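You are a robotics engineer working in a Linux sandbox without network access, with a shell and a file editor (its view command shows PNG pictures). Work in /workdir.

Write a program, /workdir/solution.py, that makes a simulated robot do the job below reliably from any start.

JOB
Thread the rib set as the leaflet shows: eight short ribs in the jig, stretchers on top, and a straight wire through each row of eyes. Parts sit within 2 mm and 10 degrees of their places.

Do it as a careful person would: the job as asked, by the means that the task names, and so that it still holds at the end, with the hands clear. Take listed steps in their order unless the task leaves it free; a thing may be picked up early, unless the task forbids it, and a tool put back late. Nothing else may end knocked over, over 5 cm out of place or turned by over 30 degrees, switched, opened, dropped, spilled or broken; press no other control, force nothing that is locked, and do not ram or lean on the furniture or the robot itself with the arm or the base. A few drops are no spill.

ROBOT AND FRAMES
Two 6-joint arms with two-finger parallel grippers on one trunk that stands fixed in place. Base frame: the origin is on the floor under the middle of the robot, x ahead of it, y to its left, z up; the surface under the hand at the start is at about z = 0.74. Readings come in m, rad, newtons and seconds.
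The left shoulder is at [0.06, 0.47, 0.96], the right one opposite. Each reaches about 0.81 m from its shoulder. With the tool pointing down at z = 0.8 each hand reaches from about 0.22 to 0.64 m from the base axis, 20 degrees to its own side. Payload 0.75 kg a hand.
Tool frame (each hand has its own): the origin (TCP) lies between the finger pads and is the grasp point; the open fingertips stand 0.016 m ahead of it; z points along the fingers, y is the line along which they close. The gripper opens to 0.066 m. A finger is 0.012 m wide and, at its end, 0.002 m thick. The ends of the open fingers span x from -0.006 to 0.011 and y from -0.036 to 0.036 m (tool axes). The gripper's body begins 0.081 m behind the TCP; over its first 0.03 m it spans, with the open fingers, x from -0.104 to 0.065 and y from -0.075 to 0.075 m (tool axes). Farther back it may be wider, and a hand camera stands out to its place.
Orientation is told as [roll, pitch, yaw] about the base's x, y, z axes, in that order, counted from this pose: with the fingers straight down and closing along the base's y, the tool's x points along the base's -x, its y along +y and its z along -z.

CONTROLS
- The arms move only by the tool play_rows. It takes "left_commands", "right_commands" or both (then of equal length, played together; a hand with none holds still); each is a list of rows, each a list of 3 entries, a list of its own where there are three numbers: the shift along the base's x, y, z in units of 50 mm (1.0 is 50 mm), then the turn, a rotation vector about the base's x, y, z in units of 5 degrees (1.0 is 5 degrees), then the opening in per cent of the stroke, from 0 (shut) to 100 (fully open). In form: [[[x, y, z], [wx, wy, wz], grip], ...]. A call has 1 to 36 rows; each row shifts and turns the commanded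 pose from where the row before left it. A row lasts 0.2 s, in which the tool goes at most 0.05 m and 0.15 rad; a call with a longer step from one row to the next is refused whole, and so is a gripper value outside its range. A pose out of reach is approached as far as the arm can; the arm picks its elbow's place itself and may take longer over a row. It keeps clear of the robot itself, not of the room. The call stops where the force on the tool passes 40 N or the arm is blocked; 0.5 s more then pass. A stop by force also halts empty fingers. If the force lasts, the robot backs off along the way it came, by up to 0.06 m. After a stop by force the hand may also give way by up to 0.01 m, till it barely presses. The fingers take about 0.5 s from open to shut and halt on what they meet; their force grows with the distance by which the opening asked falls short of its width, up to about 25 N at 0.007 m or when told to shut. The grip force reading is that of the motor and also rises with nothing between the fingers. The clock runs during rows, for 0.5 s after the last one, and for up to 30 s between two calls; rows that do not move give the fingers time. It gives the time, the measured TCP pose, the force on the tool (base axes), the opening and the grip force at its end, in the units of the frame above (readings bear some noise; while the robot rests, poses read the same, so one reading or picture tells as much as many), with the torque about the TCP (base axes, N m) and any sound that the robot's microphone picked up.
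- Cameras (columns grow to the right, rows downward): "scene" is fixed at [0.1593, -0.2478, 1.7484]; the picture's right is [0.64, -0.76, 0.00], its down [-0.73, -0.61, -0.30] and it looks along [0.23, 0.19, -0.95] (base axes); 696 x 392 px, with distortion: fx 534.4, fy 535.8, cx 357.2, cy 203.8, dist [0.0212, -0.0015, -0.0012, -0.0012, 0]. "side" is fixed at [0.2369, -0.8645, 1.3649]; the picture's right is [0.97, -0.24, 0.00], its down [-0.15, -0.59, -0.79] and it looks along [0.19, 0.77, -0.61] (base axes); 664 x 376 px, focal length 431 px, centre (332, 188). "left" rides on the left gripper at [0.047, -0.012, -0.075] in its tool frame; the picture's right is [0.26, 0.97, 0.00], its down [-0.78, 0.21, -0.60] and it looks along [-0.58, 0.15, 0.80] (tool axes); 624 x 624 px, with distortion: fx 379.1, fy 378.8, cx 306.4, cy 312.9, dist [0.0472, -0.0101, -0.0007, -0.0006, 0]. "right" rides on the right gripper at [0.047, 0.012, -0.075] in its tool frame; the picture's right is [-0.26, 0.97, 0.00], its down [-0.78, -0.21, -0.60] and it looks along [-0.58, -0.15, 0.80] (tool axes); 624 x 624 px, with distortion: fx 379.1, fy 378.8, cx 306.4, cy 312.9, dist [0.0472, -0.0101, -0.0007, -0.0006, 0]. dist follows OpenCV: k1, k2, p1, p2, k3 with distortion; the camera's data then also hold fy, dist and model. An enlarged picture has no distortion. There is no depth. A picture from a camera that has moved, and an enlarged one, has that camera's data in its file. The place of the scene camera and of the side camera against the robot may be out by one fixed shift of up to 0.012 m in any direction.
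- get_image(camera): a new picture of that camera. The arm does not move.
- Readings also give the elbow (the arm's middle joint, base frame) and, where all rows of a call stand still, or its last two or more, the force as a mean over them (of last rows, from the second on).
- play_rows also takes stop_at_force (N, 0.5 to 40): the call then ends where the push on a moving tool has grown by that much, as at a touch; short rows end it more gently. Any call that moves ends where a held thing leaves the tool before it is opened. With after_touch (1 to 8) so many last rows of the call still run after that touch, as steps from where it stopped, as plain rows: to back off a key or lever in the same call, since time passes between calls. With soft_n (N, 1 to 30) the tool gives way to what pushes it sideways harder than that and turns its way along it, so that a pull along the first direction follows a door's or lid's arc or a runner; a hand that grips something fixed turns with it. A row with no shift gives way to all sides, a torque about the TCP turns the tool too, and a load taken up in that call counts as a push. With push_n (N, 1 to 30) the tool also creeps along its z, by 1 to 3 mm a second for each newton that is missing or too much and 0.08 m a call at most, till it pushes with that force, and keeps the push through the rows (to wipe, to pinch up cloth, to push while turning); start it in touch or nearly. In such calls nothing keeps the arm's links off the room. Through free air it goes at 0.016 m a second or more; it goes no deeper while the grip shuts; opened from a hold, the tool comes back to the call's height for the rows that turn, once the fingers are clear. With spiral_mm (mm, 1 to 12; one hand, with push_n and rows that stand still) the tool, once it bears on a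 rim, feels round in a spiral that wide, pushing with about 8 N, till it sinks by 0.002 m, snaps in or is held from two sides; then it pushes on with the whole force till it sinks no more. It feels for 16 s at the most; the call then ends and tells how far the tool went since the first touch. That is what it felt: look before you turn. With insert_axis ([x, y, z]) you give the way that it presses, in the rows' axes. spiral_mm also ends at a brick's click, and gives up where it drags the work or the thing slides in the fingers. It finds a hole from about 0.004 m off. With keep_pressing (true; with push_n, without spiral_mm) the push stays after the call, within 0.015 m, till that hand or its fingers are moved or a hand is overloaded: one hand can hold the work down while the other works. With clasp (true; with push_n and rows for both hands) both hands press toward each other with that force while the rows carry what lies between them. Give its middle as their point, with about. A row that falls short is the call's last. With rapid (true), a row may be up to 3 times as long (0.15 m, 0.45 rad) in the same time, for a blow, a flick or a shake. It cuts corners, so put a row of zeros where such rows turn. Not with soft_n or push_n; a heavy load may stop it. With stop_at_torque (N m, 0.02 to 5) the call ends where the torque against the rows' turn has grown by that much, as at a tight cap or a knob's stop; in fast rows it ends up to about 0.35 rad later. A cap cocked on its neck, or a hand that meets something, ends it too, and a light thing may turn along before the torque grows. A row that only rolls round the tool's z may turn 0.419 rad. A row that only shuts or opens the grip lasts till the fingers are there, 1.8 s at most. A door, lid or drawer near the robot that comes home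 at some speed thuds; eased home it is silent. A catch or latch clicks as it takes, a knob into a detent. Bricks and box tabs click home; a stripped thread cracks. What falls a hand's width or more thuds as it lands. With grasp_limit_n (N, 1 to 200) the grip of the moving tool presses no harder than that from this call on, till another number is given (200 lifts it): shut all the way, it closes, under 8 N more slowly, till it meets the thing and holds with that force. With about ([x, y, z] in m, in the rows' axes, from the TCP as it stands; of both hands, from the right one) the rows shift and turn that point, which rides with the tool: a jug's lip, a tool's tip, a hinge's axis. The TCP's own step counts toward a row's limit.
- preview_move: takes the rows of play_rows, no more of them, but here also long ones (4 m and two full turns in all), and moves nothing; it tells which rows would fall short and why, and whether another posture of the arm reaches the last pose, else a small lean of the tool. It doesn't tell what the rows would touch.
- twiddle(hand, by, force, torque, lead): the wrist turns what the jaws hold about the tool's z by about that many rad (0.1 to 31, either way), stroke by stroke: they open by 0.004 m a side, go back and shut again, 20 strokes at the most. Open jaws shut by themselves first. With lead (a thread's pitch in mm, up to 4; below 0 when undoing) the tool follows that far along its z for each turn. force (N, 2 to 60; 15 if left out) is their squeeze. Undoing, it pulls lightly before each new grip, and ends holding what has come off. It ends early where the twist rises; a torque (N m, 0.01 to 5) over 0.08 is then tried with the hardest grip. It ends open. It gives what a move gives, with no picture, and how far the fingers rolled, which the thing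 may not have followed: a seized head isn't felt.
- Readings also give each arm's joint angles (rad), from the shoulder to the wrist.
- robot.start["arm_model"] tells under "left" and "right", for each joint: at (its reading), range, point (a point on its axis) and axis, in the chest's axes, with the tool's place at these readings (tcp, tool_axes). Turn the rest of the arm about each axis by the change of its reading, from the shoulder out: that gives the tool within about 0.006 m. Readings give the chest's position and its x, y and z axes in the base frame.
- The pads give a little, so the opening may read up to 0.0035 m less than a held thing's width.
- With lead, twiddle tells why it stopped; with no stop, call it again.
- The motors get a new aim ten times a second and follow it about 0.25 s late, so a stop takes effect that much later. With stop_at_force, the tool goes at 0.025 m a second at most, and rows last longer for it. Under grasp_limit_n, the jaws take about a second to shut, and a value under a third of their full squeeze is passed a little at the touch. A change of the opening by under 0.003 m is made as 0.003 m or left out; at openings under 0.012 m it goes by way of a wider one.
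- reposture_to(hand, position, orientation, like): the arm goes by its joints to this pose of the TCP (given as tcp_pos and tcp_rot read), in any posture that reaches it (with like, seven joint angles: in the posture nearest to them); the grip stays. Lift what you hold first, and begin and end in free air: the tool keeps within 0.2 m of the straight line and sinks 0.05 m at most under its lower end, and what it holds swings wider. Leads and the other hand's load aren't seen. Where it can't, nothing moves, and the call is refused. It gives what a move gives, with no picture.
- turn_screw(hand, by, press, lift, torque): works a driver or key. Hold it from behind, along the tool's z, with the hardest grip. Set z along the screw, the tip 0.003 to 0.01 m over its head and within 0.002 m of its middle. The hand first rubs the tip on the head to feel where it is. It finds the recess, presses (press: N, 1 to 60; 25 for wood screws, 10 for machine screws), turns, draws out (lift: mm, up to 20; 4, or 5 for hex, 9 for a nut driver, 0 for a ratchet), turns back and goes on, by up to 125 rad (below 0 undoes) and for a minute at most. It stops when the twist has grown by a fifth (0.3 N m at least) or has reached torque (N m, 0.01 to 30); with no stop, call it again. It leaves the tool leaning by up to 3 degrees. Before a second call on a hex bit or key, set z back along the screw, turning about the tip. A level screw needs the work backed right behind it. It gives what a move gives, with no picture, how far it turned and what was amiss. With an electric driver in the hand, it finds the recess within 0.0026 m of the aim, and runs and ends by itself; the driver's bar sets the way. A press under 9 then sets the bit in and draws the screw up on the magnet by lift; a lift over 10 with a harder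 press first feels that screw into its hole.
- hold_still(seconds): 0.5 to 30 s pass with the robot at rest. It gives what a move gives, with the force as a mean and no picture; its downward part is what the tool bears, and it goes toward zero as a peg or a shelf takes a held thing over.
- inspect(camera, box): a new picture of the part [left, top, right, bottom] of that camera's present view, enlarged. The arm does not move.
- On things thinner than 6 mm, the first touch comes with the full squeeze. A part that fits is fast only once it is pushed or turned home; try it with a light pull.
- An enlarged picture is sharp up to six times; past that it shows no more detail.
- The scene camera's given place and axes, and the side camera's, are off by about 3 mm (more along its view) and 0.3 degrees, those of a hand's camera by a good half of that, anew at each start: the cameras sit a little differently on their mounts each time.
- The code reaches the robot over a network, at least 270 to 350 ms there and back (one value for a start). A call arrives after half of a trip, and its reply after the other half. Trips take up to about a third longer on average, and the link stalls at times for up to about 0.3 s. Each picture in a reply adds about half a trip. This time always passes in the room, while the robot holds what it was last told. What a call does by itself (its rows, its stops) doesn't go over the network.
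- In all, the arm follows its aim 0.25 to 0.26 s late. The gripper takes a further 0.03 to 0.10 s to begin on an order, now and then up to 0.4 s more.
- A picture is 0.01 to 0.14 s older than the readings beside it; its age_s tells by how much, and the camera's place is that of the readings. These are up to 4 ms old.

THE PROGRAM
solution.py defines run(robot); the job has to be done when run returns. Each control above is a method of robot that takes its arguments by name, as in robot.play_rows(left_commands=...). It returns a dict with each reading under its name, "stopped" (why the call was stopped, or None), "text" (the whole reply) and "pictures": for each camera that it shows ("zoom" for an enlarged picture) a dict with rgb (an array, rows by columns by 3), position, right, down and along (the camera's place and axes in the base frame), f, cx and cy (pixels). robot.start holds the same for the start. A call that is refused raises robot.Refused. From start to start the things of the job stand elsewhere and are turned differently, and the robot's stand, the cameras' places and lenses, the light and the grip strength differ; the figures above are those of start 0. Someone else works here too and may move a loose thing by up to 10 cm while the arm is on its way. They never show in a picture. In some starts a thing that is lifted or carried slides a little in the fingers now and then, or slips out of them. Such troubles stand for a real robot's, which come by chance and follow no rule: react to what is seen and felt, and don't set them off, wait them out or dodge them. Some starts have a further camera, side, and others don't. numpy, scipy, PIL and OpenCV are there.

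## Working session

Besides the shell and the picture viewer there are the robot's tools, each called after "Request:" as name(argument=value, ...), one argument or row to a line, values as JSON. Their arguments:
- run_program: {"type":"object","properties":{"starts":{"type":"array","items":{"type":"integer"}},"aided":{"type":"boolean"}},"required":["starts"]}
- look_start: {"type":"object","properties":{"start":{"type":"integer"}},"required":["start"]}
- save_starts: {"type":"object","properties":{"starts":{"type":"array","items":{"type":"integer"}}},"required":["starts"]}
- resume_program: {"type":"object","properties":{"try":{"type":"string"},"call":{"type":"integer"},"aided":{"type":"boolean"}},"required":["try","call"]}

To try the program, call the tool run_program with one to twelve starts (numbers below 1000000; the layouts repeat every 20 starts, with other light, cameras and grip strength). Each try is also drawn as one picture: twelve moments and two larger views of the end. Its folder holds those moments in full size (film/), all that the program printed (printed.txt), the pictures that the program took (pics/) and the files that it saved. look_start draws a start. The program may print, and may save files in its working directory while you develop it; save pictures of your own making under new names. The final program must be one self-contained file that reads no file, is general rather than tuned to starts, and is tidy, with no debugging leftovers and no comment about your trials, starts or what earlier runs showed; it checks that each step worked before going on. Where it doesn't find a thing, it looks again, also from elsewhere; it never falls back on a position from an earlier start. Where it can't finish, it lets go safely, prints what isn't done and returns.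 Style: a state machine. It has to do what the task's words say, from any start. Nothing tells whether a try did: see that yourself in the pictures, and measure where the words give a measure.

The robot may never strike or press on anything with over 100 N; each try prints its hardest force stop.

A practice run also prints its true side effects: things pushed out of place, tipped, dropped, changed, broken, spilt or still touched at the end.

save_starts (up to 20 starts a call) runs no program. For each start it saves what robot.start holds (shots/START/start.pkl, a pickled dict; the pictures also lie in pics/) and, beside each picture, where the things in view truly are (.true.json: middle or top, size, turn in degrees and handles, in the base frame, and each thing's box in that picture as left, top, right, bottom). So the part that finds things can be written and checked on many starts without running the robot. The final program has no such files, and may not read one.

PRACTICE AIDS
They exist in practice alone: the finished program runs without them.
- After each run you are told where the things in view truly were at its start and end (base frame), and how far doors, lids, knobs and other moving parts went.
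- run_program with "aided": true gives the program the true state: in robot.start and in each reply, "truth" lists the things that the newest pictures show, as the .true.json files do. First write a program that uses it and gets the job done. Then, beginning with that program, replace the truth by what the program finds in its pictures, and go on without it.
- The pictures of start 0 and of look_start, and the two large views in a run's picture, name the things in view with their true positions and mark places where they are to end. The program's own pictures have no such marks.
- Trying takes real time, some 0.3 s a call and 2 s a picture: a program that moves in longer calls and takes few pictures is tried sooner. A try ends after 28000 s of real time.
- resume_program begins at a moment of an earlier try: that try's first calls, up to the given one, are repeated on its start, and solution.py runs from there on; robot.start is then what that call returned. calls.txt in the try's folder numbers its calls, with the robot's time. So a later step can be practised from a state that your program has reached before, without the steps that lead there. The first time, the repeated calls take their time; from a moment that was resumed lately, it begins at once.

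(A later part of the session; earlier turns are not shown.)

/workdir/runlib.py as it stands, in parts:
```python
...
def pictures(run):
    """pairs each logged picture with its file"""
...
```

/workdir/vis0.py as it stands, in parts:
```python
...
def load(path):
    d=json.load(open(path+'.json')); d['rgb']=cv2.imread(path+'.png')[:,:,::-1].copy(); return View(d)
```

```bash
cd /workdir && cat vis0.py vis1.py
```

```text
import numpy as np, cv2, json
from scipy.spatial.transform import Rotation as Rot
from scipy.spatial import ConvexHull
def T_of(R=None,p=(0,0,0)):
    T=np.eye(4); T[:3,:3]=np.eye(3) if R is None else R; T[:3,3]=p; return T
def inv(T): return T_of(T[:3,:3].T,-T[:3,:3].T@T[:3,3])
def app(T,P): return np.asarray(P,float)@T[:3,:3].T+T[:3,3]
def expT(x): return T_of(Rot.from_rotvec(x[3:6]).as_matrix(),x[:3])
def logT(T): return np.r_[T[:3,3],Rot.from_matrix(T[:3,:3]).as_rotvec()]
class View:
    def __init__(s,d):
        s.rgb=d['rgb']; s.f=d['f']; s.fy=d.get('fy',d['f']); s.cx=d['cx']; s.cy=d['cy']
        s.dist=np.array(d.get('dist',np.zeros(5)),float)
        U,_,V=np.linalg.svd(np.array([d['right'],d['down'],d['along']]).T)
        s.T=T_of(U@V,np.array(d['position'])*1000); s.h,s.w=s.rgb.shape[:2]
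    def proj(s,P):
        x,y=P[...,0]/P[...,2],P[...,1]/P[...,2]; r=np.minimum(x*x+y*y,2.5); k1,k2,p1,p2,k3=s.dist
        g=1+r*(k1+r*(k2+r*k3))
        return np.stack([s.f*(x*g+2*p1*x*y+p2*(r+2*x*x))+s.cx,s.fy*(y*g+p1*(r+2*y*y)+2*p2*x*y)+s.cy],-1)
    def rays(s,uv):
        K=np.array([[s.f,0,s.cx],[0,s.fy,s.cy],[0,0,1]])
        n=cv2.undistortPoints(np.asarray(uv,float).reshape(-1,1,2),K,s.dist).reshape(-1,2)
        return np.c_[n,np.ones(len(n))]
def load(path):
    d=json.load(open(path+'.json')); d['rgb']=cv2.imread(path+'.png')[:,:,::-1].copy(); return View(d)
from vis0 import *
class Shape:
    """Convex solids with their creases."""
    def __init__(s,solids):
        s.corners=[];s.planes=[];s.stuff=[];edges=[];owner=[];base=0
        for k,(pts,stuff) in enumerate(solids):
            pts=np.asarray(pts,float); hull=ConvexHull(pts); eq=hull.equations
            planes=[]
            for e in eq:
                if not any(np.abs(e-q).max()<1e-4 for q in planes): planes.append(e)
            planes=np.array(planes)
            on=np.abs(pts@planes[:,:3].T+planes[:,3])<1e-4
            for a in range(len(planes)):
                for b in range(a):
                    both=np.flatnonzero(on[:,a]&on[:,b])
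                    if len(both)>=2:
                        t=pts[both]@np.cross(planes[a,:3],planes[b,:3])
                        if np.ptp(t)>1e-6:
                            edges.append((base+both[t.argmin()],base+both[t.argmax()])); owner.append(k)
            s.corners.append(pts);s.planes.append(planes);s.stuff.append(stuff);base+=len(pts)
        s.points=np.concatenate(s.corners);s.edges=np.array(edges);s.owner=np.array(owner)
def block(x0,x1,y0,y1,z0,z1,lead=0,cut=(0,0,0,0)):
    a,b,c,d=cut
    ring=lambda x0,x1,y0,y1,z:[(x0,y0,z),(x1,y0,z),(x1,y1,z),(x0,y1,z)]
    pts=ring(x0,x1,y0,y1,z0)+ring(x0+a,x1-b,y0+c,y1-d,z1)
    return pts+ring(x0,x1,y0,y1,z1-lead) if lead else pts
def cast(scene,dirs):
    """nearest hit per ray: depth, normal (object's own axes), stuff"""
    n=len(dirs);depth=np.full(n,np.inf);normal=np.zeros((n,3));stuff=np.zeros(n,int)
    for shape,T in scene:
        eye=inv(T)[:3,3];d=dirs@T[:3,:3]
        for pts,planes,what in zip(shape.corners,shape.planes,shape.stuff):
            c=app(T,pts)
            if c[:,2].max()<=1: continue
            if c[:,2].min()>1:
                q=c[:,:2]/c[:,2:];lo=q.min(0);hi=q.max(0)
                idx=np.flatnonzero((dirs[:,0]>=lo[0])&(dirs[:,0]<=hi[0])&(dirs[:,1]>=lo[1])&(dirs[:,1]<=hi[1]))
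                if not len(idx): continue
            else: idx=np.arange(n)
            slope=d[idx]@planes[:,:3].T;slope[slope==0]=1e-12
            t=-(planes[:,:3]@eye+planes[:,3])/slope
            enter=np.where(slope<0,t,-np.inf);k=enter.argmax(1);t0=enter.max(1)
            hit=(t0<np.where(slope>0,t,np.inf).min(1))&(t0>0)&(t0<depth[idx])
            idx=idx[hit];depth[idx]=t0[hit];normal[idx]=planes[k[hit],:3];stuff[idx]=what
    return depth,normal,stuff
def samples(view,shape,T,others=(),gap=7,clear=1.8):
    A=app(T,shape.points[shape.edges[:,0]]);B=app(T,shape.points[shape.edges[:,1]])
    lo=np.zeros(len(A));hi=np.ones(len(A))
    l,r,u,d=(4-view.cx)/view.f,(view.w-5-view.cx)/view.f,(4-view.cy)/view.fy,(view.h-5-view.cy)/view.fy
    for pl,off in (((0,0,1),-15),((1,0,-l),0),((-1,0,r),0),((0,1,-u),0),((0,-1,d),0)):
        a=A@pl+off;b=B@pl+off;t=a/np.where(a==b,1e-9,a-b)
        lo=np.where((a<0)&(b>=0),np.maximum(lo,t),lo);hi=np.where((b<0)&(a>=0),np.minimum(hi,t),hi);hi[(a<0)&(b<0)]=-1
    e=np.flatnonzero(hi>lo);A,B,lo,hi=A[e],B[e],lo[e],hi[e]
    a=A+(B-A)*lo[:,None];b=A+(B-A)*hi[:,None]
    span=(b[:,:2]/b[:,2:]-a[:,:2]/a[:,2:])*view.f;length=np.linalg.norm(span,axis=1)
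    count=np.where(length>5,np.maximum(1,np.floor(length/gap)),0).astype(int)
    i=np.repeat(np.arange(len(e)),count)
    s=(np.arange(len(i))-np.repeat(np.cumsum(count)-count,count)+.5)/count[i]
    s=s*a[i,2]/(s*a[i,2]+(1-s)*b[i,2]);frac=lo[i]+(hi-lo)[i]*s
    P=A[i]+(B-A)[i]*frac[:,None];tan=span[i]/length[i,None];nrm=np.c_[-tan[:,1],tan[:,0]]
    ray=P/P[:,2:];side=np.c_[nrm,np.zeros(len(P))]/view.f
    dep,nor,stuff=cast([(shape,T),*others],np.concatenate([ray+side*o for o in (-clear,-.05,.05,clear)]))
    dep=dep.reshape(4,-1);nor=nor.reshape(4,-1,3);stuff=stuff.reshape(4,-1)
    same=lambda p,q:(stuff[p]==stuff[q])&(np.abs(nor[p]-nor[q]).sum(1)<.3)
    keep=(np.abs(np.minimum(dep[1],dep[2])-P[:,2])<.4)&~same(1,2)&same(0,1)&same(2,3)
    uv=view.proj(P);keep&=(uv>3).all(1)&(uv[:,0]<view.w-4)&(uv[:,1]<view.h-4)
    return dict(edge=e[i][keep],frac=frac[keep],X=app(inv(T),P[keep]),uv=uv[keep],n=nrm[keep],stuff=stuff[1:3,keep].T,nor=nor[1:3,keep])
def peaks(view,uv,n,reach,top=4):
    if not hasattr(view,'tone'): view.tone=np.log(cv2.GaussianBlur(view.rgb.astype(np.float32),(0,0),.7)+25)
    o=np.arange(-reach-2,reach+3,dtype=np.float32);t=np.c_[n[:,1],-n[:,0]];prof=0
    for k in (-2,0,2):
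        q=(uv+k*t)[:,None]+o[None,:,None]*n[:,None];q=q.astype(np.float32)
        prof=prof+cv2.remap(view.tone,q[...,0],q[...,1],cv2.INTER_LINEAR,borderMode=cv2.BORDER_REPLICATE)/3
    diff=prof[:,2:]-prof[:,:-2];g=np.linalg.norm(diff,axis=2)/1.73
    mid=g[:,1:-1];is_peak=(mid>g[:,:-2])&(mid>=g[:,2:])
    strength=np.where(is_peak,mid,0);order=np.argsort(-strength,1)[:,:top];rows=np.arange(len(uv))[:,None]
    a,b,c=g[rows,order],g[rows,order+1],g[rows,order+2]
    at=order-reach+np.clip(.5*(a-c)/np.minimum(a-2*b+c,-1e-6),-.5,.5)
    return at,strength[rows,order],diff[rows,order+1].sum(2)
def jac(view,P,n):
    g=np.c_[n[:,0],n[:,1],-(n[:,0]*P[:,0]+n[:,1]*P[:,1])/P[:,2]]*(view.f/P[:,2:])
    return np.c_[g,np.cross(P,g)]
def fit(view,shape,T,others=(),reaches=(12,6,3),info=None,T0=None):
    T0=T if T0 is None else T0
    if info is None: info=np.diag(1/np.r_[[20]*3,[.1]*3]**2)
    for reach in reaches:
        S=samples(view,shape,T,others);at,st,_=peaks(view,S['uv'],S['n'],reach)
        good=np.clip((st-.015)/.05,0,1)
        for scale in np.array([.7,.5,.35,.25,.18,.18])*reach:
            P=app(T,S['X']);r=at-((view.proj(P)-S['uv'])*S['n']).sum(1)[:,None]
            w=good/(1+(r/scale)**2)**2;k=w.argmax(1);rows=np.arange(len(k));r=r[rows,k];w=w[rows,k]
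            J=jac(view,P,S['n']);H=J.T@(J*w[:,None])*.1+info
            T=expT(np.linalg.solve(H,J.T@(w*r)*.1-info@logT(T@inv(T0))))@T
    S.update(r=r,w=w,w0=good[rows,k],hit=S['uv']+at[rows,k][:,None]*S['n'])
    return T,S
def draw(view,S,k=2):
    im=cv2.resize(view.rgb,None,fx=k,fy=k,interpolation=cv2.INTER_CUBIC)
    im=np.clip(255*(im/255.)**.7,0,255).astype(np.uint8)
    for S in S if isinstance(S,list) else [S]:
        w=S.get('w',np.ones(len(S['uv'])))
        for (u,v),ww in zip(S['uv'],w): cv2.circle(im,(int((u+.5)*k*16-8),int((v+.5)*k*16-8)),20,(0,255,0) if ww>.3 else (255,0,0),-1,cv2.LINE_AA,4)
    return im
def save(name,ims,cols=2):
    h=max(i.shape[0] for i in ims);w=max(i.shape[1] for i in ims);rows=-(-len(ims)//cols)
    m=np.zeros((rows*h,cols*w,3),np.uint8)
    for k,i in enumerate(ims): m[k//cols*h:k//cols*h+i.shape[0],k%cols*w:k%cols*w+i.shape[1]]=i
    cv2.imwrite(name,m[:,:,::-1])
```

```bash
cd /workdir && cat shapefit.py ba1.py fing.py runlib.py e2.py plot.py mont.py; ls runs/004_start3 runs/004_start3/pics | head -150
```

```text
from vis1 import *
def refine(build,pr,free,items,rounds=((12,6),(6,3),(3,2)),verbose=True,pw=.3):
    """items: dicts with view,T,args,others,info,T0; joint fit of shape parameters and poses"""
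    for reaches in rounds:
        H=np.eye(len(free))*pw**2*.1;g=np.zeros(len(free));tot=[]
        cache={}
        for it in items:
            key=repr(it.get('args',()))
            if key not in cache:
                sh=Shape(build(pr,*it.get('args',())));dP=[]
                for k in free:
                    q=dict(pr);q[k]+=1e-3;dP.append((np.concatenate([np.asarray(p,float) for p,_ in build(q,*it.get('args',()))])-sh.points)/1e-3)
                cache[key]=sh,np.array(dP)
            sh,dP=cache[key];v=it['view'];info=it.get('info',np.diag(1/np.r_[[20]*3,[.1]*3]**2))
            k=max(1,int(round((v.f/379)**.5)))
            T,S=fit(v,sh,it['T'],it.get('others',()),[r*k for r in reaches],info,it.get('T0'));it['T']=T;it['S']=S
            P=app(T,S['X']);J=jac(v,P,S['n']);e=sh.edges[S['edge']]
            dX=dP[:,e[:,0]]*(1-S['frac'])[:,None]+dP[:,e[:,1]]*S['frac'][:,None]
            Js=np.einsum('knj,nj->nk',dX@T[:3,:3].T,J[:,:3]);w=S['w0']/(1+(S['r']/(reaches[-1]*k*.6))**2)**2*.1/k**2;r=S['r']
            A=J.T@(J*w[:,None])+info;B=J.T@(Js*w[:,None]);bp=J.T@(w*r)-info@logT(T@inv(it.get('T0',T)))
            H+=Js.T@(Js*w[:,None])-B.T@np.linalg.solve(A,B);g+=Js.T@(w*r)-B.T@np.linalg.solve(A,bp)
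            tot.append(np.sqrt((w*r*r).sum()/max(w.sum(),1e-9))/k)
        d=np.linalg.solve(H,g)
        for k,x in zip(free,d): pr[k]+=x
        if verbose: print('rms',np.round(np.mean(tot),3),'step',np.round(np.abs(d).max(),3))
    sd=np.sqrt(np.diag(np.linalg.inv(H)))
    print(', '.join(f'{k}={pr[k]:.2f}({s:.2f})' for k,s in zip(free,sd)))
    return pr
from vis1 import *
import pickle,time
from scipy.optimize import least_squares
P='runs/003_start0/pics/'
pr=dict(xn=-115,W=22,L=192.4,zp=5.5,zb=17.4,lead=4,c=2.4,cv=2.3,g=1.7,dg=5.7,pitch=22,s=3.6,xf=135,ztf=26.3,zl=19.7,xl=-5,xs0=3.3,xs1=6.5,zs0=22.6,zs1=26.4,bx0=-156,bx1=-147,bc=3,bz=26.4,blead=5,bL=192,xln=-5,zln=19.7,bev=.7)
def jig(xn,W,L,zp,zb,lead,c,cv,g,dg,pitch,s,xf,ztf,zl,xl,xs0,xs1,zs0,zs1,bx0,bx1,bc,bz,blead,bL,xln,zln,bev):
    S=[(block(-160,160,-105,105,0,zp,bev,(bev,)*4),1)]
    ys=(np.arange(8)-3.5)*pitch
    lo=np.r_[-L/2,ys+s/2];hi=np.r_[ys-s/2,L/2]
    for x,zt in ((xn,32),(xf,ztf)):
        S.append((block(x-W/2,x+W/2,-L/2,L/2,zp,zb),2))
        for a,b in zip(lo,hi):
            S+= [(block(x-W/2,x-g/2,a,b,zb,zt,lead,(0,cv,c,c)),2),(block(x+g/2,x+W/2,a,b,zb,zt,lead,(cv,0,c,c)),2),(block(x-g/2,x+g/2,a,b,zb,zt-dg),2)]
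    for y in ys:
        S+=[(block(xf-W/2,xf+xl,y-s/2,y+s/2,zb,zl),2),(block(xn-W/2,xn+xln,y-s/2,y+s/2,zb,zln),2),(block(xf+xs0,xf+W/2,y-s/2,y+s/2,zb,zs1,zs1-zs0,(xs1-xs0,0,0,0)),2)]
    S.append((block(bx0,bx1,-bL/2,bL/2,zp,bz,blead,(0,bc,0,0)),2))
    return S
if __name__=='__main__':
    poses=pickle.load(open('tmp/poses0.pkl','rb'))
    for a,b in (('015_zoom','014_zoom'),('020_right','021_zoom'),('024_right','025_zoom'),('029_right','030_zoom'),('034_right','035_zoom'),('041_right','042_zoom'),('013_right','014_zoom'),('005_right','006_zoom')): poses[a]=poses[b]
    V={k:load(P+k) for k in poses}
    Tj=T_of(None,(410,-115,740))
    for a,b in (('002_right','006_zoom'),('003_zoom','006_zoom')):
        V[a]=load(P+a); poses[a]=poses[b]@inv(Tj)@V[b].T@inv(V[a].T)@Tj
    sh=Shape(jig(**pr));ims=[]
    for k in ['000_right','002_right','013_right','015_zoom','041_right','042_zoom']:
        t=time.time();T,S=fit(V[k],sh,poses[k]);print(k,len(S['w']),S['w'].mean(),time.time()-t);poses[k]=T
        ims.append(draw(V[k],S,1))
    save('tmp/m1.png',ims,3); pickle.dump(poses,open('tmp/poses1.pkl','wb'))
from shapefit import *
from runlib import *
from kin1 import Tpose
np.set_printoptions(precision=3,suppress=True,linewidth=170)
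M={}
for h in ('left','right'):
    X=[];ref=None
    for s in range(20):
        st=pickle.load(open(f'shots/{s}/start.pkl','rb'));m=inv(Tpose(st,h))@View(st['pictures'][h]).T
        ref=m if ref is None else ref;X.append(logT(inv(ref)@m))
    M[h]=ref@expT(np.mean(X,0));print(h,M[h][:3],np.std(X,0))
pickle.dump(M,open('tmp/mount.pkl','wb'))
def fingers(p,w):
    S=[]
    for s in (-1,1):
        L=35;y=w/2+p['y0'];z=p['z0']
        S.append(([(x,s*yy,z) for x in (p['x0'],p['x1']) for yy in (y,y+p['t0'])]+[(x,s*yy,z-L) for x in (p['x0']-p['a0'],p['x1']+p['a1']) for yy in (y+p['y1'],y+p['t1'])],3))
    return S
if __name__=='__main__':
    pr=dict(x0=-4,x1=8,z0=16,y0=0,y1=0,t0=1.5,t1=18,a0=8,a1=4)
    P=[p for p in pictures('runs/004_start3') if p['tag'].startswith('finger') and p['cam']=='left']
    # tip corners, hand-picked in the enlarged pictures
    pts={9:[(-33,(1012-624,800-624)),(-33,(1004-624,920-624))],10:[(33,(1592-1248,817-624)),(33,(1541-1248,914-624))],6:[(3,(251,917-624)),(3,(218,1023-624)),(-3,(182,897-624))],4:[(-8.3,(909-624,213)),(8.3,(975-624,231)),(8.3,(964-624,264))]}
    for k,l in pts.items():
        v=load(P[k]['file'])
        for y,uv in l:
            d=M['left'][:3,:3]@v.rays([uv])[0];o=M['left'][:3,3];print(k,y,o+d*(y-o[1])/d[1],o+d*(16-o[2])/d[2])
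import pickle,glob,os
from vis1 import *
def pictures(run):
    """pairs each logged picture with its file"""
    L=pickle.load(open(f'{run}/log.pkl','rb'));F=[f[:-4] for f in sorted(glob.glob(f'{run}/pics/*.png'),key=lambda f:int(os.path.basename(f).split('_')[0])) if not os.path.basename(f).startswith('000')]
    out=[];last=None;k=0
    for e in L:
        if e['kind'] in('pic','zoom'): out.append(dict(e,file=F[k],read=last));k+=1
        else: last=e['r']
    return out
def run(robot):
    d=Dev(robot); rng=np.random.default_rng(1)
    def go(h,p,R,**k):
        assert IK(h,Tmake(np.array(p)*1000,R)) is not None and IK(h,Tmake(np.array(p)*1000,R))[2]>.4,(h,p)
        d.goto(h,p,R,still=1,**k)
    def goq(h,q,still=1):
        T=FK(h,q); d.goto(h,T[:3,3]/1000,T[:3,:3],still=still)
    def loop(h,pics):
        q0=IK(h,Tmake(d.cmd[h][0]*1000,d.cmd[h][1]))
        seq=list(range(1,13))+list(range(11,-13,-1))+list(range(-11,1))
        for i,s in enumerate(seq):
            goq(h,q0+s*np.array([.002,-.002,-.002,.004,.004,.004]))
            if pics and i%3==2: d.pic(h,'loop')
        for i in range(40):
            goq(h,q0+rng.uniform(-1,1,6)*np.array([.02,.015,.015,.04,.04,.04]),still=i%2)
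            if pics and i%4==3: d.pic(h,'rand')
        goq(h,q0)
        for i in range(3):
            r=robot.hold_still(seconds=4); d.last=r; d.rec('hold',r,h=h)
    go('right',[0.33,-0.3,1.0],rpy(0,0,0))
    go('left',[0.40,0.07,0.83],rpy(0,-10,0)); d.pic('left','jig'); loop('left',True)
    for g in (100,75,50,25,10,0):
        d.goto('left',grip=g,still=4); d.pic('left','finger %d'%g); print(d.last['left_gripper_width'],d.last['left_finger_force'])
        if g in (50,10,0): d.zoom('left',[250,130,450,330],'finger %d'%g)
    d.goto('left',grip=100,still=4); d.zoom('left',[60,130,260,330],'finger 100'); d.zoom('left',[330,190,530,390],'finger 100')
    for p,a in (([0.33,0.05,0.85],(0,0,0)),([0.45,0.1,0.83],(0,0,0)),([0.42,0.0,0.83],(0,-30,0)),([0.38,0.05,0.84],(0,0,-90)),([0.38,0.08,0.84],(0,0,-170)),([0.33,0.08,0.82],(0,0,-170)),([0.38,0.05,0.84],(0,0,-90)),([0.3,0.12,0.82],(0,-15,-90)),([0.35,0.08,0.9],(0,0,0)),([0.27,0.08,0.82],(0,0,0))):
        go('left',p,rpy(*a)); d.pic('left','jig')
    for p,a in (([0.33,0.28,0.95],(0,0,0)),([0.30,0.25,0.83],(0,0,0)),([0.41,0.26,0.81],(0,0,0)),([0.5,0.33,0.81],(0,0,0)),([0.42,0.40,0.83],(0,-10,-90)),([0.33,0.42,0.79],(0,-25,-90)),([0.49,0.42,0.79],(0,-25,-90)),([0.41,0.33,0.88],(0,0,0))):
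        go('left',p,rpy(*a)); d.pic('left','holder')
    go('left',[0.33,0.35,1.0],rpy(0,0,0))
    go('right',[0.40,-0.03,0.83],rpy(0,-20,0)); d.pic('right','jig'); loop('right',True)
    for g in (100,75,50,25,10,0):
        d.goto('right',grip=g,still=4); d.pic('right','finger %d'%g); print(d.last['right_gripper_width'],d.last['right_finger_force'])
    d.goto('right',grip=100,still=3)
    for p,a in (([0.30,-0.04,0.85],(0,0,0)),([0.27,-0.08,0.82],(0,-10,90)),([0.5,-0.1,0.82],(0,-15,90)),([0.4,-0.05,0.86],(0,0,90)),([0.4,-0.05,0.86],(0,0,0))):
        go('right',p,rpy(*a)); d.pic('right','jig')
    for p,a in (([0.37,-0.24,0.9],(0,0,-24)),([0.39,-0.24,0.81],(0,-10,-24)),([0.39,-0.28,0.84],(0,0,66)),([0.37,-0.36,0.80],(0,-20,66)),([0.43,-0.19,0.80],(0,0,66)),([0.43,-0.19,0.9],(0,0,66))):
        go('right',p,rpy(*a)); d.pic('right','wireholder')
    d.save()
import numpy as np, cv2
COL=[(200,0,0),(0,130,0),(0,0,220),(200,120,0),(150,0,150),(0,150,150)]
def panel(series,title='',W=600,H=260,dots=True):
    im=np.full((H,W,3),255,np.uint8)
    series=[(np.arange(len(s)),np.asarray(s,float)) if not isinstance(s,tuple) else (np.asarray(s[0],float),np.asarray(s[1],float)) for s in series]
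    xs=np.concatenate([s[0] for s in series]);ys=np.concatenate([s[1] for s in series])
    x0,x1,y0,y1=np.nanmin(xs),np.nanmax(xs)+1e-9,np.nanmin(ys),np.nanmax(ys)+1e-9
    X=lambda x:(45+(x-x0)/(x1-x0)*(W-55)).astype(int);Y=lambda y:(H-20-(y-y0)/(y1-y0)*(H-40)).astype(int)
    def ticks(a,b):
        st=10**np.floor(np.log10((b-a)/3));st*= 5 if (b-a)/st>20 else 2 if (b-a)/st>9 else 1
        return np.arange(np.ceil(a/st)*st,b,st)
    for t in ticks(y0,y1): y=int(Y(np.array(t)));cv2.line(im,(45,y),(W,y),(225,)*3);cv2.putText(im,'%g'%round(t,6),(2,y+4),0,.38,(0,0,0))
    for t in ticks(x0,x1): x=int(X(np.array(t)));cv2.line(im,(x,15),(x,H-20),(225,)*3);cv2.putText(im,'%g'%round(t,6),(x-8,H-5),0,.38,(0,0,0))
    for k,(x,y) in enumerate(series):
        p=np.c_[X(x),Y(y)].astype(np.int32);cv2.polylines(im,[p],False,COL[k%6],1,cv2.LINE_AA)
        if dots:
            for q in p: cv2.circle(im,tuple(map(int,q)),2,COL[k%6],-1)
    cv2.putText(im,title,(50,12),0,.45,(0,0,0));return im
import sys
from PIL import Image, ImageDraw
def mont(files,out,cols=2,rot=0,size=None):
    ims=[Image.open(f).convert('RGB') for f in files]
    if rot: ims=[i.rotate(rot,expand=True) for i in ims]
    if size: ims=[i.resize((size,int(i.height*size/i.width)),Image.LANCZOS) for i in ims]
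    W=max(i.width for i in ims);H=max(i.height for i in ims)
    rows=(len(ims)+cols-1)//cols
    m=Image.new('RGB',(W*cols,H*rows))
    for k,i in enumerate(ims):
        m.paste(i,((k%cols)*W,(k//cols)*H))
        ImageDraw.Draw(m).text(((k%cols)*W+3,(k//cols)*H+3),files[k].split('/')[-1],fill=(255,255,0))
    m.save(out)
if __name__=='__main__':
    import argparse
    p=argparse.ArgumentParser();p.add_argument('files',nargs='+');p.add_argument('-o',default='tmp/m.png');p.add_argument('-c',type=int,default=2);p.add_argument('-r',type=int,default=0);p.add_argument('-s',type=int)
    a=p.parse_args();mont(a.files,a.o,a.c,a.r,a.s)
runs/004_start3:
calls.txt
film
film.png
log.pkl
pics
printed.txt
solution.py

runs/004_start3/pics:
000_left.json
000_left.png
000_right.json
000_right.png
000_scene.json
000_scene.png
000_side.json
000_side.png
004_left.json
004_left.png
008_left.json
008_left.png
013_left.json
013_left.png
018_left.json
018_left.png
023_left.json
023_left.png
027_left.json
027_left.png
032_left.json
032_left.png
037_left.json
037_left.png
042_left.json
042_left.png
046_left.json
046_left.png
051_left.json
051_left.png
056_left.json
056_left.png
061_left.json
061_left.png
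065_left.json
065_left.png
070_left.json
070_left.png
075_left.json
075_left.png
080_left.json
080_left.png
086_left.json
086_left.png
092_left.json
092_left.png
098_left.json
098_left.png
104_left.json
104_left.png
110_left.json
110_left.png
116_left.json
116_left.png
121_left.json
121_left.png
127_left.json
127_left.png
133_left.json
133_left.png
139_left.json
139_left.png
146_left.json
146_left.png
149_left.json
149_left.png
151_left.json
151_left.png
152_zoom.json
152_zoom.png
154_left.json
154_left.png
157_left.json
157_left.png
158_zoom.json
158_zoom.png
160_left.json
160_left.png
161_zoom.json
161_zoom.png
163_zoom.json
163_zoom.png
164_zoom.json
164_zoom.png
167_left.json
167_left.png
169_left.json
169_left.png
171_left.json
171_left.png
174_left.json
174_left.png
176_left.json
176_left.png
178_left.json
178_left.png
181_left.json
181_left.png
183_left.json
183_left.png
185_left.json
185_left.png
187_left.json
187_left.png
190_left.json
190_left.png
192_left.json
192_left.png
194_left.json
194_left.png
196_left.json
196_left.png
199_left.json
199_left.png
201_left.json
201_left.png
203_left.json
203_left.png
205_left.json
205_left.png
209_right.json
209_right.png
213_right.json
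213_right.png
218_right.json
218_right.png
222_right.json
222_right.png
226_right.json
226_right.png
231_right.json
231_right.png
235_right.json
235_right.png
239_right.json
239_right.png
243_right.json
243_right.png
248_right.json
248_right.png
```

```bash
cd /workdir && python -c "
from runlib import *
for i,p in enumerate(pictures('runs/004_start3')):
    if p['tag'] not in('loop','rand'): print(i,p['file'][-14:],p['tag'],end=' | ')
"; ls runs/002_start0/pics/*.png runs/003_start0/pics/*.png | xargs -n1 basename | tr '\n' ' '; cat shots/0/pics/*scene.true.json | head -c 3000
```

```text
0 /pics/004_left jig | 27 /pics/146_left finger 100 | 28 /pics/149_left finger 75 | 29 /pics/151_left finger 50 | 30 /pics/152_zoom finger 50 | 31 /pics/154_left finger 25 | 32 /pics/157_left finger 10 | 33 /pics/158_zoom finger 10 | 34 /pics/160_left finger 0 | 35 /pics/161_zoom finger 0 | 36 /pics/163_zoom finger 100 | 37 /pics/164_zoom finger 100 | 38 /pics/167_left jig | 39 /pics/169_left jig | 40 /pics/171_left jig | 41 /pics/174_left jig | 42 /pics/176_left jig | 43 /pics/178_left jig | 44 /pics/181_left jig | 45 /pics/183_left jig | 46 /pics/185_left jig | 47 /pics/187_left jig | 48 /pics/190_left holder | 49 /pics/192_left holder | 50 /pics/194_left holder | 51 /pics/196_left holder | 52 /pics/199_left holder | 53 /pics/201_left holder | 54 /pics/203_left holder | 55 /pics/205_left holder | 56 pics/209_right jig | 83 pics/338_right finger 100 | 84 pics/340_right finger 75 | 85 pics/342_right finger 50 | 86 pics/344_right finger 25 | 87 pics/346_right finger 10 | 88 pics/348_right finger 0 | 89 pics/352_right jig | 90 pics/354_right jig | 91 pics/356_right jig | 92 pics/358_right jig | 93 pics/360_right jig | 94 pics/362_right wireholder | 95 pics/365_right wireholder | 96 pics/367_right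 wireholder | 97 pics/369_right wireholder | 98 pics/371_right wireholder | 99 pics/373_right wireholder | 000_left.png 000_right.png 000_scene.png 000_side.png 001_zoom.png 002_zoom.png 003_zoom.png 004_zoom.png 005_zoom.png 006_zoom.png 007_zoom.png 008_zoom.png 009_zoom.png 000_left.png 000_right.png 000_scene.png 000_side.png 002_right.png 003_zoom.png 005_right.png 006_zoom.png 009_right.png 010_zoom.png 013_right.png 014_zoom.png 015_zoom.png 020_right.png 021_zoom.png 024_right.png 025_zoom.png 029_right.png 030_zoom.png 034_right.png 035_zoom.png 041_right.png 042_zoom.png 048_right.png 049_zoom.png 052_right.png 053_zoom.png 058_right.png 059_zoom.png 064_right.png 065_zoom.png {"time_s": 0.0, "things": [{"name": "threading jig", "centre": [0.41, -0.115, 0.756], "size": [0.21, 0.32, 0.032], "yaw": -90.0, "tilt": 0, "foot_top_z": [0.74, 0.772], "box": [297, 149, 484, 319]}, {"name": "short black rib", "centre": [0.407, 0.229, 0.764], "size": [0.004, 0.283, 0.012], "yaw": -90.0, "tilt": 0, "foot_top_z": [0.758, 0.77], "box": [211, 66, 307, 164]}, {"name": "short black rib", "centre": [0.407, 0.205, 0.764], "size": [0.004, 0.283, 0.012], "yaw": -90.0, "tilt": 0, "foot_top_z": [0.758, 0.77], "box": [219, 73, 316, 171]}, {"name": "short black rib", "centre": [0.413, 0.181, 0.764], "size": [0.004, 0.283, 0.012], "yaw": 90.0, "tilt": 0, "foot_top_z": [0.758, 0.77], "box": [230, 77, 326, 176]}, {"name": "short black rib", "centre": [0.407, 0.157, 0.764], "size": [0.004, 0.283, 0.012], "yaw": -90.0, "tilt": 0, "foot_top_z": [0.758, 0.77], "box": [237, 87, 333, 186]}, {"name": "short black rib", "centre": [0.407, 0.133, 0.764], "size": [0.004, 0.283, 0.012], "yaw": -90.0, "tilt": 0, "foot_top_z": [0.758, 0.77], "box": [246, 93, 341, 194]}, {"name": "short black rib", "centre":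 [0.413, 0.109, 0.764], "size": [0.004, 0.283, 0.012], "yaw": 90.0, "tilt": 0, "foot_top_z": [0.758, 0.77], "box": [257, 98, 352, 199]}, {"name": "short black rib", "centre": [0.407, 0.085, 0.764], "size": [0.004, 0.283, 0.012], "yaw": -90.0, "tilt": 0, "foot_top_z": [0.758, 0.77], "box": [265, 107, 360, 209]}, {"name": "short black rib", "centre": [0.407, 0.061, 0.764], "size": [0.004, 0.283, 0.012], "yaw": -90.0, "tilt": 0, "foot_top_z": [0.758, 0.77], "box": [274, 114, 369, 216]}, {"name": "straight wire", "centre": [0.401, -0.405, 0.759], "size": [0.22, 0.001, 0.001], "yaw": -110.0, "tilt": 0, "foot_top_z": [0.758, 0.759], "box": [479, 269, 549, 375]}, {"name": "straight wire", "centre": [0.367, -0.392, 0.759], "size": [0.22, 0.001, 0.001], "yaw": -110.0, "tilt": 0, "foot_top_z": [0.758, 0.759], "box": [463, 279, 532, 386]}, {"name": "long rib holder", "centre": [0.41, 0.145, 0.754], "size": [0.205, 0.3, 0.029], "yaw": -90.0, "tilt": 0, "foot_top_z": [0.74, 0.769], "box": [205, 62, 378, 226]}, {"name": "wire holder", "centre": [0.384, -0.399, 0.75], "size": [0.23, 0.075, 0.021], "yaw": -110.0, "tilt": 0, "foot_top_z": [0.74, 0.761], "box": [451, 263, 557, 395]}]}
```

View /workdir/start0/pics/000_side.png

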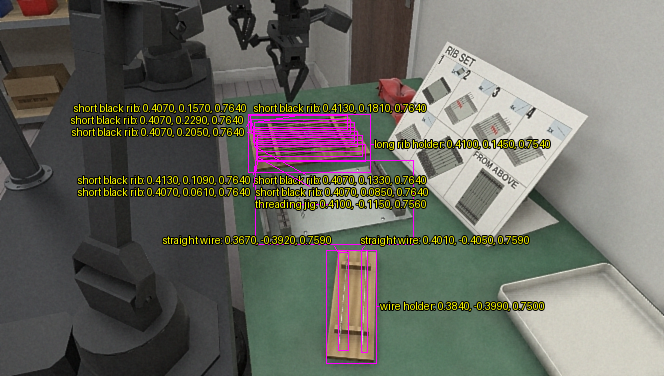

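```bash
cd /workdir && python mont.py runs/002_start0/pics/00[1-9]_zoom.png -o tmp/m.png -c 3 -s 600; python mont.py runs/003_start0/pics/0{48_right,49_zoom,52_right,53_zoom,58_right,59_zoom}.png -o tmp/m2.png -c 3
```

```text
(no output)
```

View /workdir/tmp/m.png

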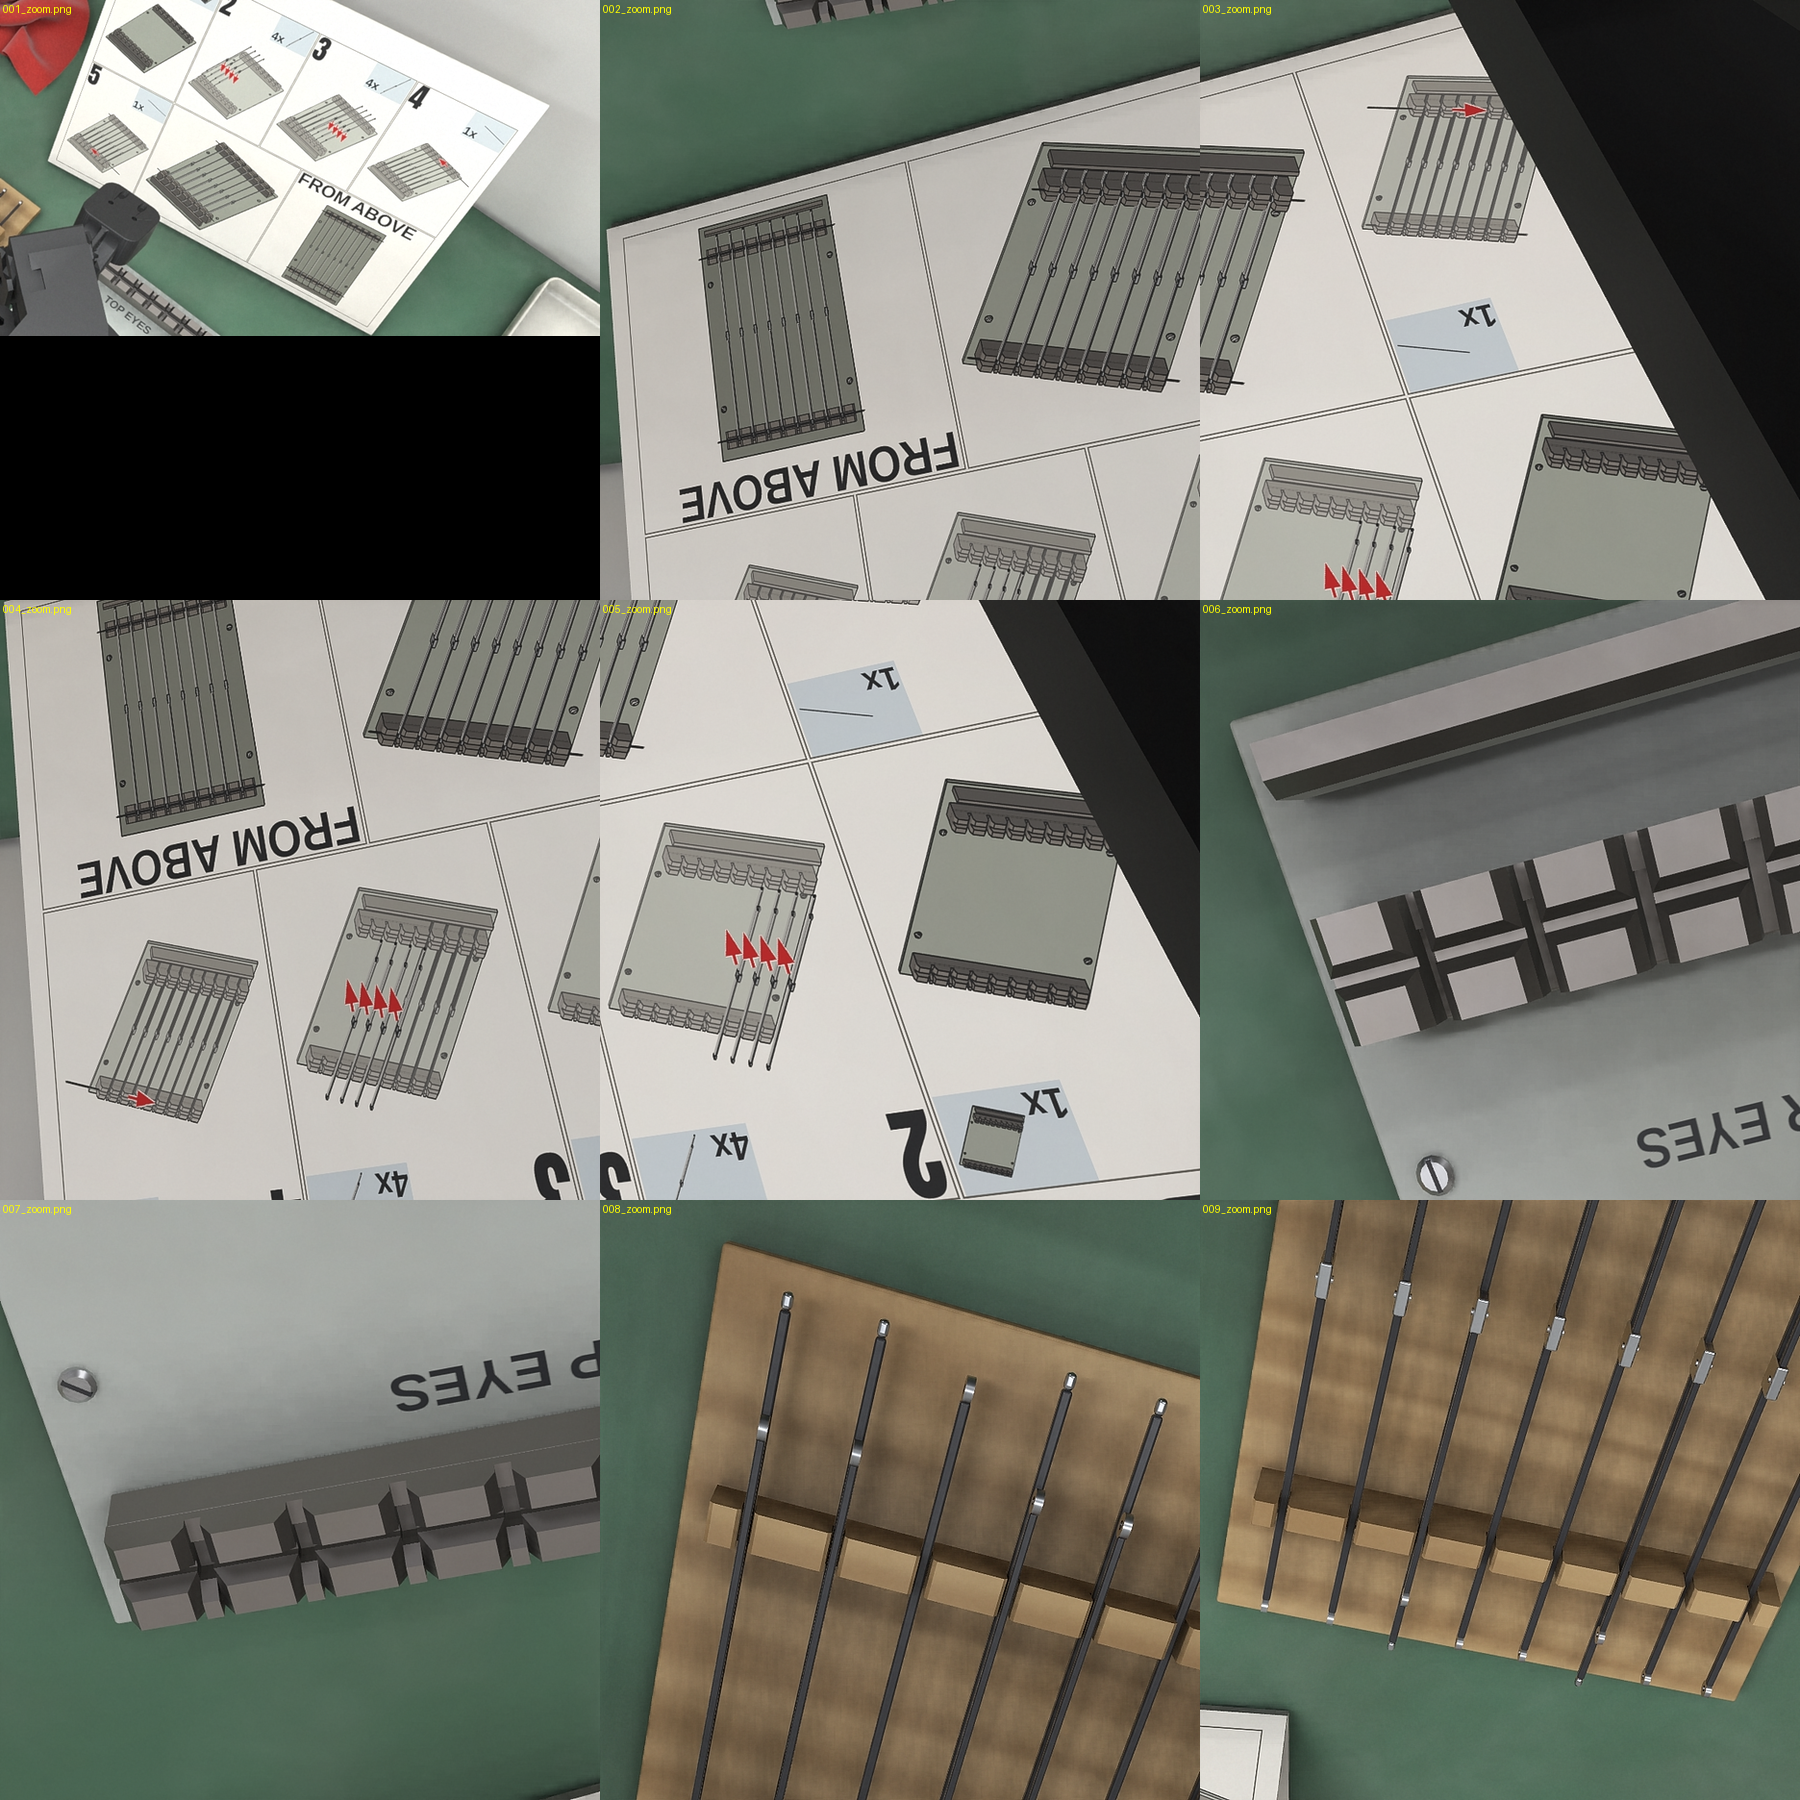

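View /workdir/tmp/m2.png

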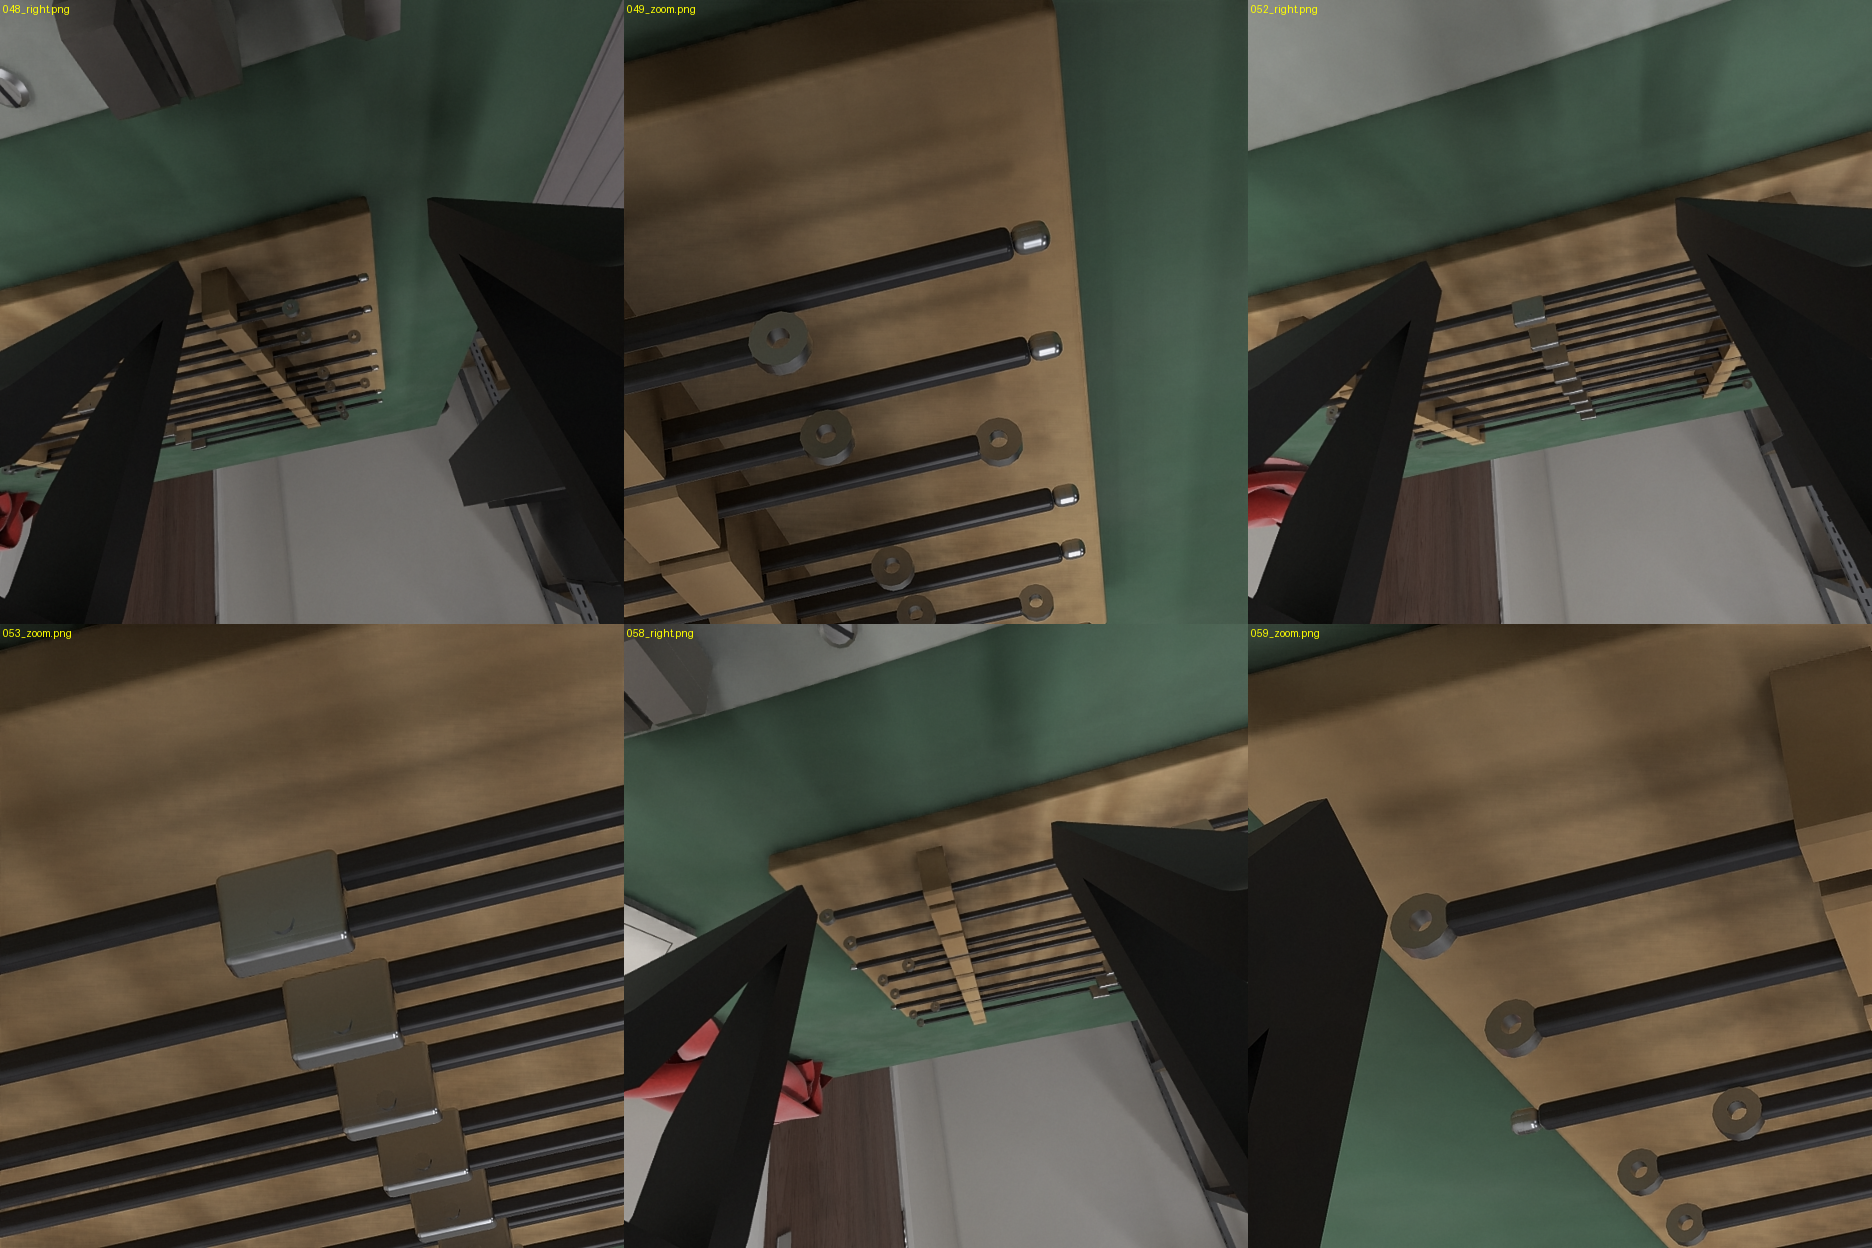

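```bash
cd /workdir && python mont.py runs/004_start3/pics/{190,192,194,196,199,201,203,205}_left.png -o tmp/m.png -c 3; python mont.py runs/004_start3/pics/{362,365,367,369,371,373}_right.png -o tmp/m2.png -c 3; python -c "
import json,glob
for t in json.load(open(glob.glob('shots/3/pics/*side.true.json')[0]))['things']: print(t['name'],t['centre'],t['yaw'])"
```

```text
threading jig [0.41, 0.035, 0.756] -90.0
short black rib [0.407, 0.379, 0.764] -90.0
short black rib [0.407, 0.355, 0.764] -90.0
short black rib [0.413, 0.331, 0.764] 90.0
short black rib [0.407, 0.307, 0.764] -90.0
short black rib [0.407, 0.283, 0.764] -90.0
short black rib [0.413, 0.259, 0.764] 90.0
short black rib [0.407, 0.235, 0.764] -90.0
short black rib [0.407, 0.211, 0.764] -90.0
straight wire [0.423, -0.251, 0.759] -114.0
straight wire [0.39, -0.237, 0.759] -114.0
long rib holder [0.41, 0.295, 0.754] -90.0
wire holder [0.407, -0.244, 0.75] -114.0
```

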